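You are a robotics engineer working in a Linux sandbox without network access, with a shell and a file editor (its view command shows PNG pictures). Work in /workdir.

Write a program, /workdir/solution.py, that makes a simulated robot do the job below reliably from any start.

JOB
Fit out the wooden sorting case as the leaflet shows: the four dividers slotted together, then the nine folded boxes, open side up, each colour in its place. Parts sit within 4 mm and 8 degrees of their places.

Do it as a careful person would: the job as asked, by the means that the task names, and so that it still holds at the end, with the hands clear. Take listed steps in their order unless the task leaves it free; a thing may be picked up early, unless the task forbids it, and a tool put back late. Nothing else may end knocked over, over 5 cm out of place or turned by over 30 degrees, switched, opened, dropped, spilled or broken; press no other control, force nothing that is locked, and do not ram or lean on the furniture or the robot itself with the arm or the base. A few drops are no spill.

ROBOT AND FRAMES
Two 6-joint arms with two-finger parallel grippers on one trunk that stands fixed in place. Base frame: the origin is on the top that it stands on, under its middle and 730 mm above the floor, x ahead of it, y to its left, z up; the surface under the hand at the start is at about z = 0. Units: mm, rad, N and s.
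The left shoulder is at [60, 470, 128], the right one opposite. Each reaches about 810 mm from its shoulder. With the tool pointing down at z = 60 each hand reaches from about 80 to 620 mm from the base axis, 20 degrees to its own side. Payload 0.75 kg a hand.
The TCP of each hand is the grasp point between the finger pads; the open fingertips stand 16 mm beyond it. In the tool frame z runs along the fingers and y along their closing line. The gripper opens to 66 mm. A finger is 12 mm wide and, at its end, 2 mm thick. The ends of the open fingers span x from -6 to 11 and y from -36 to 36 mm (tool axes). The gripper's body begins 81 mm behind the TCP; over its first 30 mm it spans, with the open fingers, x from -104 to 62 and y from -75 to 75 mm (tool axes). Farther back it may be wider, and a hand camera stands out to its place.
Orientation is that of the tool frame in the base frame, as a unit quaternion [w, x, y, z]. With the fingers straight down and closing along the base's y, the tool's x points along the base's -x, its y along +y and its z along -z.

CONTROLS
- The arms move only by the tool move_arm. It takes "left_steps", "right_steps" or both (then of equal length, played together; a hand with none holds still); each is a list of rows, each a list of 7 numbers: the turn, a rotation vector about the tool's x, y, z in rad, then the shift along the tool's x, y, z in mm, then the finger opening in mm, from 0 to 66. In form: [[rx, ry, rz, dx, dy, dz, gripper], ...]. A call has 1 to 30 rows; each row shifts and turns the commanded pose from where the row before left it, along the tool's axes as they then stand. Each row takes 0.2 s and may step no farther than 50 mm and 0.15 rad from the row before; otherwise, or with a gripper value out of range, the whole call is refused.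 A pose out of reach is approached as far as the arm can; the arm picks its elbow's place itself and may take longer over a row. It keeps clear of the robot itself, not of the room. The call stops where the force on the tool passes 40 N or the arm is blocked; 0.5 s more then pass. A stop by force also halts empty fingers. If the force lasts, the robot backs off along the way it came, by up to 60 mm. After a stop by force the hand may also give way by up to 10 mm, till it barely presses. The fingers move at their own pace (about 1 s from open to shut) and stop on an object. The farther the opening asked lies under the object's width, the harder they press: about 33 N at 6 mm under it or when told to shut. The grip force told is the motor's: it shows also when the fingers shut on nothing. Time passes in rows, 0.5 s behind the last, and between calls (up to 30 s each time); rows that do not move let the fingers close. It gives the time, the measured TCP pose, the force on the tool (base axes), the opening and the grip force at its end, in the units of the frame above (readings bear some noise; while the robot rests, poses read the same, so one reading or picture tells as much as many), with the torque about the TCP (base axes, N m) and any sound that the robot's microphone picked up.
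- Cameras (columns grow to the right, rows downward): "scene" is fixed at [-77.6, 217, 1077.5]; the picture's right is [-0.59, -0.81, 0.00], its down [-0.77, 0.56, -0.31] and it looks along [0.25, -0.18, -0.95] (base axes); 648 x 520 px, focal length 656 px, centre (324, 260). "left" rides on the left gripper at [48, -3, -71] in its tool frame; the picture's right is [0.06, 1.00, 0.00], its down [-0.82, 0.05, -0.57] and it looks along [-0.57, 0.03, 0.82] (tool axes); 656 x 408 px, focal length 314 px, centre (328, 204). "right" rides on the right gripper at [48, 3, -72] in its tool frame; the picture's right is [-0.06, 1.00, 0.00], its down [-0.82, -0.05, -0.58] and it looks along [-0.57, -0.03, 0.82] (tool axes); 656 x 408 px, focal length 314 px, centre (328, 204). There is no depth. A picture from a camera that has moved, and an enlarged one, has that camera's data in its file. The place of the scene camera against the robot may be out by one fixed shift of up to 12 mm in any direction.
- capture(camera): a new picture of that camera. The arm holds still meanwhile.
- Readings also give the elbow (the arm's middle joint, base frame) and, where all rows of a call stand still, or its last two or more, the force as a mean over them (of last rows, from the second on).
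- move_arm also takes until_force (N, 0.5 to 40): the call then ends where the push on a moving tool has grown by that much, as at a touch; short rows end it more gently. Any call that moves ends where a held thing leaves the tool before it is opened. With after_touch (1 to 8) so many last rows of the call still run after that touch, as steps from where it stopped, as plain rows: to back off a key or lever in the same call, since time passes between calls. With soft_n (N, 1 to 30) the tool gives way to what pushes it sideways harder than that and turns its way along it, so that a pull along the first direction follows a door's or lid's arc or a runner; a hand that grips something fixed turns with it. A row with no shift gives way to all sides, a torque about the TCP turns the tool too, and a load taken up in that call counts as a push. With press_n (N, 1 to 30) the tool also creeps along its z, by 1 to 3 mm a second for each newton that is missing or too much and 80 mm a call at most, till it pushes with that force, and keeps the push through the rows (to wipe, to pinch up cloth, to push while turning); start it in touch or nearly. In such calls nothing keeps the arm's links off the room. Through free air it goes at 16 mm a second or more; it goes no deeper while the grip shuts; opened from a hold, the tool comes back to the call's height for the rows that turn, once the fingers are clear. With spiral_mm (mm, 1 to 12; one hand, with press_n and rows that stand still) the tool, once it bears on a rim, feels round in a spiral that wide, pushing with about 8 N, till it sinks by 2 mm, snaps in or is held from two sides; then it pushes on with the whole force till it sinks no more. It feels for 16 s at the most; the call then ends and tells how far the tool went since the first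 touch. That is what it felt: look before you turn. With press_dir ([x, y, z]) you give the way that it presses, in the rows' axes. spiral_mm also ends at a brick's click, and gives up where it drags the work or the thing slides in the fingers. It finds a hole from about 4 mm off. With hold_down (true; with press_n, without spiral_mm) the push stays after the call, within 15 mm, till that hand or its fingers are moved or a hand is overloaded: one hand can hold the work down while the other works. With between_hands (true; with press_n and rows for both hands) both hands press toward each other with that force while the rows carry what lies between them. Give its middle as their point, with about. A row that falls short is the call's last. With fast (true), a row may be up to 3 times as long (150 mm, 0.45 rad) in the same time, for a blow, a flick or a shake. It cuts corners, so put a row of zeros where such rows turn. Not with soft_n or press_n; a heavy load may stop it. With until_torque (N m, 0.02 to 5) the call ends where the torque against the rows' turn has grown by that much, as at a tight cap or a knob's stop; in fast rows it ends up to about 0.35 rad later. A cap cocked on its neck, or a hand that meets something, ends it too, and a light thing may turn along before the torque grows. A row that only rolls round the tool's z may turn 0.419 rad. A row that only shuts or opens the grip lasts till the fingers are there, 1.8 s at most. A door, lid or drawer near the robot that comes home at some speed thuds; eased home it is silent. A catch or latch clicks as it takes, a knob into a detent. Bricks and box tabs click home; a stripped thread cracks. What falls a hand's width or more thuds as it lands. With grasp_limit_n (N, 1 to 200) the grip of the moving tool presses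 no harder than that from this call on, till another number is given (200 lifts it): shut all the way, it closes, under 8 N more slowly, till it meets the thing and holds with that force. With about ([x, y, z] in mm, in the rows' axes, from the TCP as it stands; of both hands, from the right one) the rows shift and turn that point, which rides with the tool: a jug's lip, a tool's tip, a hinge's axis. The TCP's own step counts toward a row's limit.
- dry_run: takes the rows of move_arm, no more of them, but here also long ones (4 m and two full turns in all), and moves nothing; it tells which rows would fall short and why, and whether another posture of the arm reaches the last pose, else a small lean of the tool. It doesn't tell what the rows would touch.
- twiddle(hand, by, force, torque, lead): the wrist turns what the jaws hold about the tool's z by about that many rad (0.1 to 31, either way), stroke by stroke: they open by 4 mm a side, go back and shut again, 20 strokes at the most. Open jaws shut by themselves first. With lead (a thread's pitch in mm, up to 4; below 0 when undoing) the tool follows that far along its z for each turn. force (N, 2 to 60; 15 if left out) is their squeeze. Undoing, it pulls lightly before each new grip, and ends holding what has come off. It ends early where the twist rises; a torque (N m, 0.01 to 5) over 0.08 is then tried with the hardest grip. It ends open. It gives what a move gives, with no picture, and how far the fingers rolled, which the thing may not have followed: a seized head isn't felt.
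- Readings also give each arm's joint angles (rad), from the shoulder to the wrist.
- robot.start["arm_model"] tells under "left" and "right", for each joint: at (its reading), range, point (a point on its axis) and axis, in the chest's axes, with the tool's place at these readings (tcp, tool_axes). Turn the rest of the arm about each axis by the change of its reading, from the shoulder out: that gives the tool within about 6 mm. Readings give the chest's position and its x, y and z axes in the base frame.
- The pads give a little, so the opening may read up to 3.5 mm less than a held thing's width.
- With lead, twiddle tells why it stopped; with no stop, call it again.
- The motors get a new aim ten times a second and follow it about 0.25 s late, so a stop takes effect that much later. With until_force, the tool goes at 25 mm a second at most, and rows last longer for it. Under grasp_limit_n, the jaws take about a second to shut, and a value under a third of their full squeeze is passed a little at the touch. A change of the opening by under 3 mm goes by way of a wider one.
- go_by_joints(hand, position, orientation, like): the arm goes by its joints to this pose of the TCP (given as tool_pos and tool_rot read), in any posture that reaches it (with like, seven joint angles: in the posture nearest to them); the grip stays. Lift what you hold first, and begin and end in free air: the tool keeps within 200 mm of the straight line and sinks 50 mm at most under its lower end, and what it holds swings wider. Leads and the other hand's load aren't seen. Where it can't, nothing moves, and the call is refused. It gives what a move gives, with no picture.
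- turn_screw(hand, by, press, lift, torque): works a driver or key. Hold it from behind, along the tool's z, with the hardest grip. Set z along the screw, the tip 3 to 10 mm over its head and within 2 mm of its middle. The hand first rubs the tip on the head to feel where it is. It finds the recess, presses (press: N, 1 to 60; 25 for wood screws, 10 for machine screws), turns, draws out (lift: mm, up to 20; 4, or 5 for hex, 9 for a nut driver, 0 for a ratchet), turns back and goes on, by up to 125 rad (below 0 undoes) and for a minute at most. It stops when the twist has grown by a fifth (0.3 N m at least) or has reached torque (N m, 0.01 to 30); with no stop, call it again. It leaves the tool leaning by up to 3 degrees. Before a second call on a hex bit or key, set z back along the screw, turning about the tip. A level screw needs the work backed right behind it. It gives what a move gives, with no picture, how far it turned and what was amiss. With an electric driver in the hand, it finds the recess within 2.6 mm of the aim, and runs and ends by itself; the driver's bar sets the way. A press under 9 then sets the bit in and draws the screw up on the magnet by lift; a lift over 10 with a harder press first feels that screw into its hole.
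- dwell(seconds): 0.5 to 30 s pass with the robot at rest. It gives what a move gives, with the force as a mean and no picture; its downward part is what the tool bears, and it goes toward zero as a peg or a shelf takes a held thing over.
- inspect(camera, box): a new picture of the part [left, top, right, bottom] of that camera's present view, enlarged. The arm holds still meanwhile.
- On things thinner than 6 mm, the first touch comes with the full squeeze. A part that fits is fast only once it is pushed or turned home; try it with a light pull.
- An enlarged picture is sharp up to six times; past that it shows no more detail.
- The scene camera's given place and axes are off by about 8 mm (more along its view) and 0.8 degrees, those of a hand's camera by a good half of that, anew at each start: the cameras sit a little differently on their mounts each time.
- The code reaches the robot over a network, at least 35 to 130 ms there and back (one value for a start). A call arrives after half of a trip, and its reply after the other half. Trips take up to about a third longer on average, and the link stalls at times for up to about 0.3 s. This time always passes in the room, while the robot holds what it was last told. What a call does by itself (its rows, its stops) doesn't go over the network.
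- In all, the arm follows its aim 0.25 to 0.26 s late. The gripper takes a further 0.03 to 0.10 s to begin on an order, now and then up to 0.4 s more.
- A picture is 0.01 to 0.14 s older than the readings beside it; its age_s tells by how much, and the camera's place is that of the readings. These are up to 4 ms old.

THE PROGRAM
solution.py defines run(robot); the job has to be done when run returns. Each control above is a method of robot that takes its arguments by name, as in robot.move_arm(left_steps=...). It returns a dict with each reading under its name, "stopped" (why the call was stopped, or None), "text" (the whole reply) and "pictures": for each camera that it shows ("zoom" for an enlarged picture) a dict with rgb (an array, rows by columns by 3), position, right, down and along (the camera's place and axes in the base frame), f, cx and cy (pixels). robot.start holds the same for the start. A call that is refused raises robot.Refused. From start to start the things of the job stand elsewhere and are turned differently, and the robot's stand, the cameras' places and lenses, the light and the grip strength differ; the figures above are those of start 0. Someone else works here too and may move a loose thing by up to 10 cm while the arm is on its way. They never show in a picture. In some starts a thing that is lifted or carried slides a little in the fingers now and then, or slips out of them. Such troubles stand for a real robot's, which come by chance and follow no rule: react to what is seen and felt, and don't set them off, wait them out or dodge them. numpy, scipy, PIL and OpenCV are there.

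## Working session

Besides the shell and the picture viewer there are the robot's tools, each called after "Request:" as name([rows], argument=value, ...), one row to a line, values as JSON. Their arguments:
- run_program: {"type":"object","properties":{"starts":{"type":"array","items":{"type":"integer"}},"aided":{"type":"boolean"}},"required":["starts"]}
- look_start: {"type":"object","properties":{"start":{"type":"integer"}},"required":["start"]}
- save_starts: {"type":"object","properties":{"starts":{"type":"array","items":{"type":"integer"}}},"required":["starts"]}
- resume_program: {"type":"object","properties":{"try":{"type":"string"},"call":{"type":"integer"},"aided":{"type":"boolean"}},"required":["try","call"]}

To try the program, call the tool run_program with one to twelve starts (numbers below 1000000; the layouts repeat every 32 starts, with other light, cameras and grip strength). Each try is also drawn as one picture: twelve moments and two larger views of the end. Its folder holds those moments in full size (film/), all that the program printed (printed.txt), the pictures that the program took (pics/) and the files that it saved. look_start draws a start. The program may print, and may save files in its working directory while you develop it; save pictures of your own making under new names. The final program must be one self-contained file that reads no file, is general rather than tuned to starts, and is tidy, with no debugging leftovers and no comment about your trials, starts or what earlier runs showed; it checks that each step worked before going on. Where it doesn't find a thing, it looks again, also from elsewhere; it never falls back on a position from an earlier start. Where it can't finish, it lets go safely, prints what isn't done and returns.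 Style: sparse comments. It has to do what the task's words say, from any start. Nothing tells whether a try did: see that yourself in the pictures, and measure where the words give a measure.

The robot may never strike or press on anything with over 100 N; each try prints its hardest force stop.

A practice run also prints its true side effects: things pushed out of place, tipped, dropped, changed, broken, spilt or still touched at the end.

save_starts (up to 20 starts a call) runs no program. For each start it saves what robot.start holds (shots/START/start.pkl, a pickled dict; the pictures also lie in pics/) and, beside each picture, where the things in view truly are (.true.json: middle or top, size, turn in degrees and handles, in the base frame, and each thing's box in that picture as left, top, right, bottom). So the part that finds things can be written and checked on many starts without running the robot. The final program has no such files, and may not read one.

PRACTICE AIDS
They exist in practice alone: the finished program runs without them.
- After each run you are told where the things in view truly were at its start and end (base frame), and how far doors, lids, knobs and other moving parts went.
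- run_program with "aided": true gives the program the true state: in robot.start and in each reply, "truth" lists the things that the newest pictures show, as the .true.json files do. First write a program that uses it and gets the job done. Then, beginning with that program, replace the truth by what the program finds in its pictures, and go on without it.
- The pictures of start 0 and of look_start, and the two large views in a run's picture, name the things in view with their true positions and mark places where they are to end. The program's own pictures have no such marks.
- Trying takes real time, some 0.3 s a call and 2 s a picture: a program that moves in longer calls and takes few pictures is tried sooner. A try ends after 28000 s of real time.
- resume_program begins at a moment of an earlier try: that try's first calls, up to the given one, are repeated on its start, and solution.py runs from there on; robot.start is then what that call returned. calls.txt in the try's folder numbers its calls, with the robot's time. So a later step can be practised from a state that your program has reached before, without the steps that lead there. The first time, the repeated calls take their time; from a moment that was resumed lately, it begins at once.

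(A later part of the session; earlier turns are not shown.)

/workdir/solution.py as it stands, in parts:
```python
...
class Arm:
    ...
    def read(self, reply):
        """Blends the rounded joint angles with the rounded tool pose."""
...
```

View /workdir/runs/025_start56/film.png

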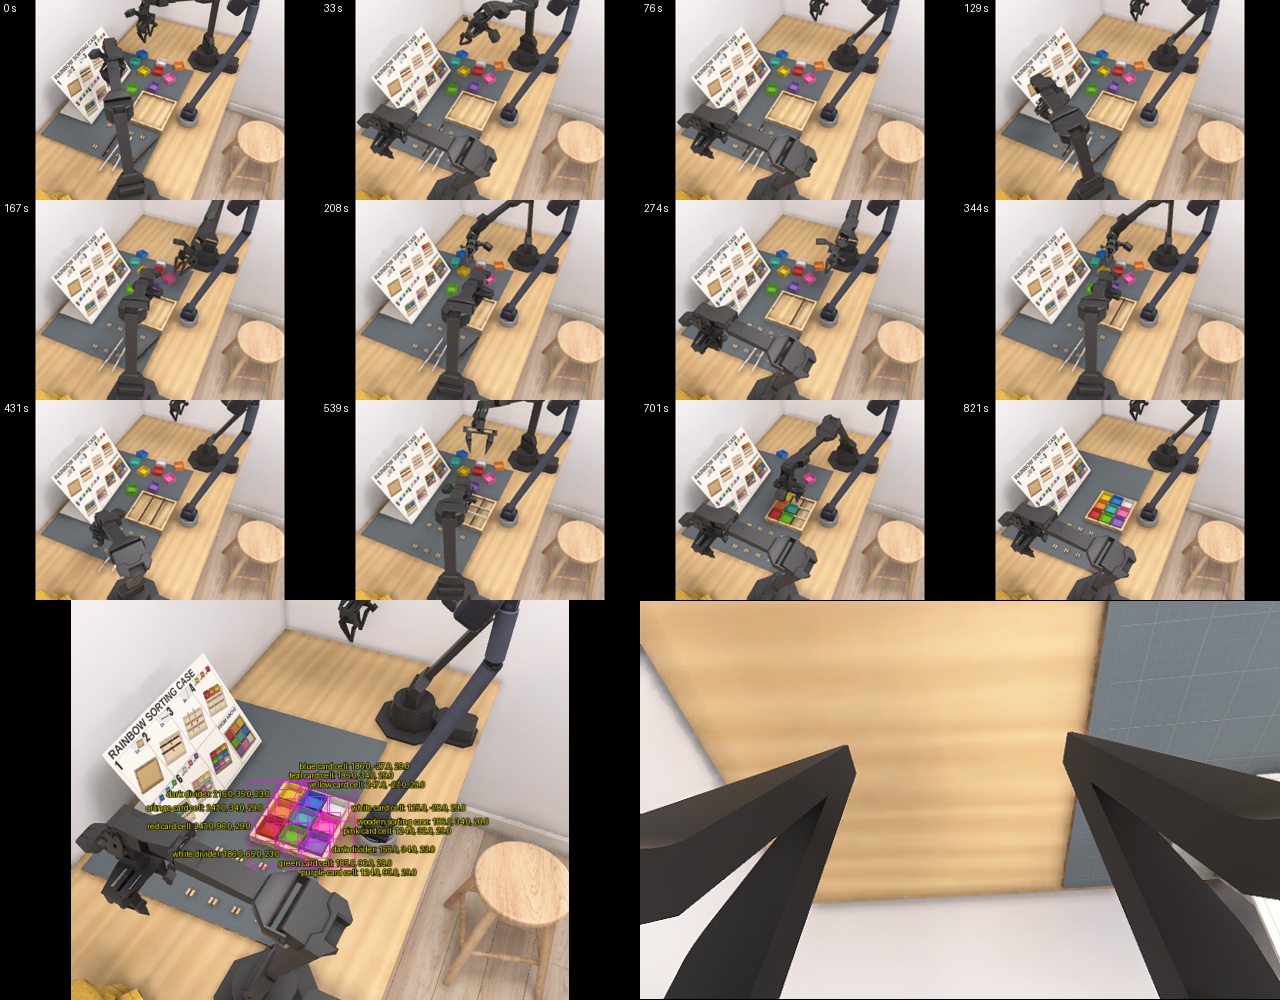

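```bash
cd /workdir && md5sum solution.py final_025.py && wc -l solution.py && python -c "import ast;ast.parse(open('solution.py').read());print('parses')" && grep -nE "open\(|np\.load|imread|imwrite|pickle|truth|\.save\(|start [0-9]|trial|debug|dbg" solution.py; echo "--- comments/prints"; grep -nE "#|print\(" solution.py | head -80
```

```text
dc1bbd882fe0646de595689320e6d17c  solution.py
dc1bbd882fe0646de595689320e6d17c  final_025.py
2153 solution.py
parses
--- comments/prints
25:# ---------------------------------------------------------------- poses
134:# ---------------------------------------------------------------- the things and their shapes
289:# ---------------------------------------------------------------- the arms
297:# Convex pieces of the +y finger when shut, and the rest of the hand, in the tool frame.
486:# ---------------------------------------------------------------- pictures
557:# Hue in degrees, saturation, and brightness against the mat's, once the mat has its true tint.
697:# ---------------------------------------------------------------- fitting shapes to pictures
855:# ---------------------------------------------------------------- the table and the ways across it
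1052:# ---------------------------------------------------------------- calibration
1121:# ---------------------------------------------------------------- looking
1228:    # ------------------------------------------------------------ getting its bearings
1380:    # ------------------------------------------------------------ finding and following things
1568:# ---------------------------------------------------------------- picking up and putting down
1813:# ---------------------------------------------------------------- the job
1862:    # ------------------------------------------------------------ planning
1924:    # ------------------------------------------------------------ putting parts in
1971:        # The fingertips stay over the rim, or they would push the case as they open.
2056:    # ------------------------------------------------------------ the whole of it
2109:                print(f"Trying again: {trouble}.")
2150:        print(f"Giving up: {trouble}.")
2153:    print("Not in place: " + ", ".join(missing) + "." if missing else "All parts are in place.")
```

```bash
cd /workdir && for d in runs/025_start*; do echo "== $d"; cat $d/printed.txt | head -20; done
```

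```text
== runs/025_start34
Trying again: the dark divider did not slide in.
All parts are in place.
== runs/025_start38
All parts are in place.
== runs/025_start40
All parts are in place.
== runs/025_start41
Trying again: the dark divider did not slide in.
Trying again: the white divider did not slide in.
All parts are in place.
== runs/025_start43
All parts are in place.
== runs/025_start47
All parts are in place.
== runs/025_start53
Trying again: the pink box is not seen to sit in its cell.
All parts are in place.
== runs/025_start55
All parts are in place.
== runs/025_start56
Trying again: the dark divider does not show in the left hand.
Trying again: the dark divider does not show in the left hand.
Trying again: the dark divider does not show in the left hand.
Trying again: the dark divider does not show in the left hand.
All parts are in place.
== runs/025_start57
Trying again: the white divider does not show over its grooves.
All parts are in place.
== runs/025_start67
All parts are in place.
== runs/025_start71
Trying again: the right arm was stopped on its way: stopped in row 1 (right hand): the held thing left the tool; the commanded pose is now the measured one.
All parts are in place.
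```

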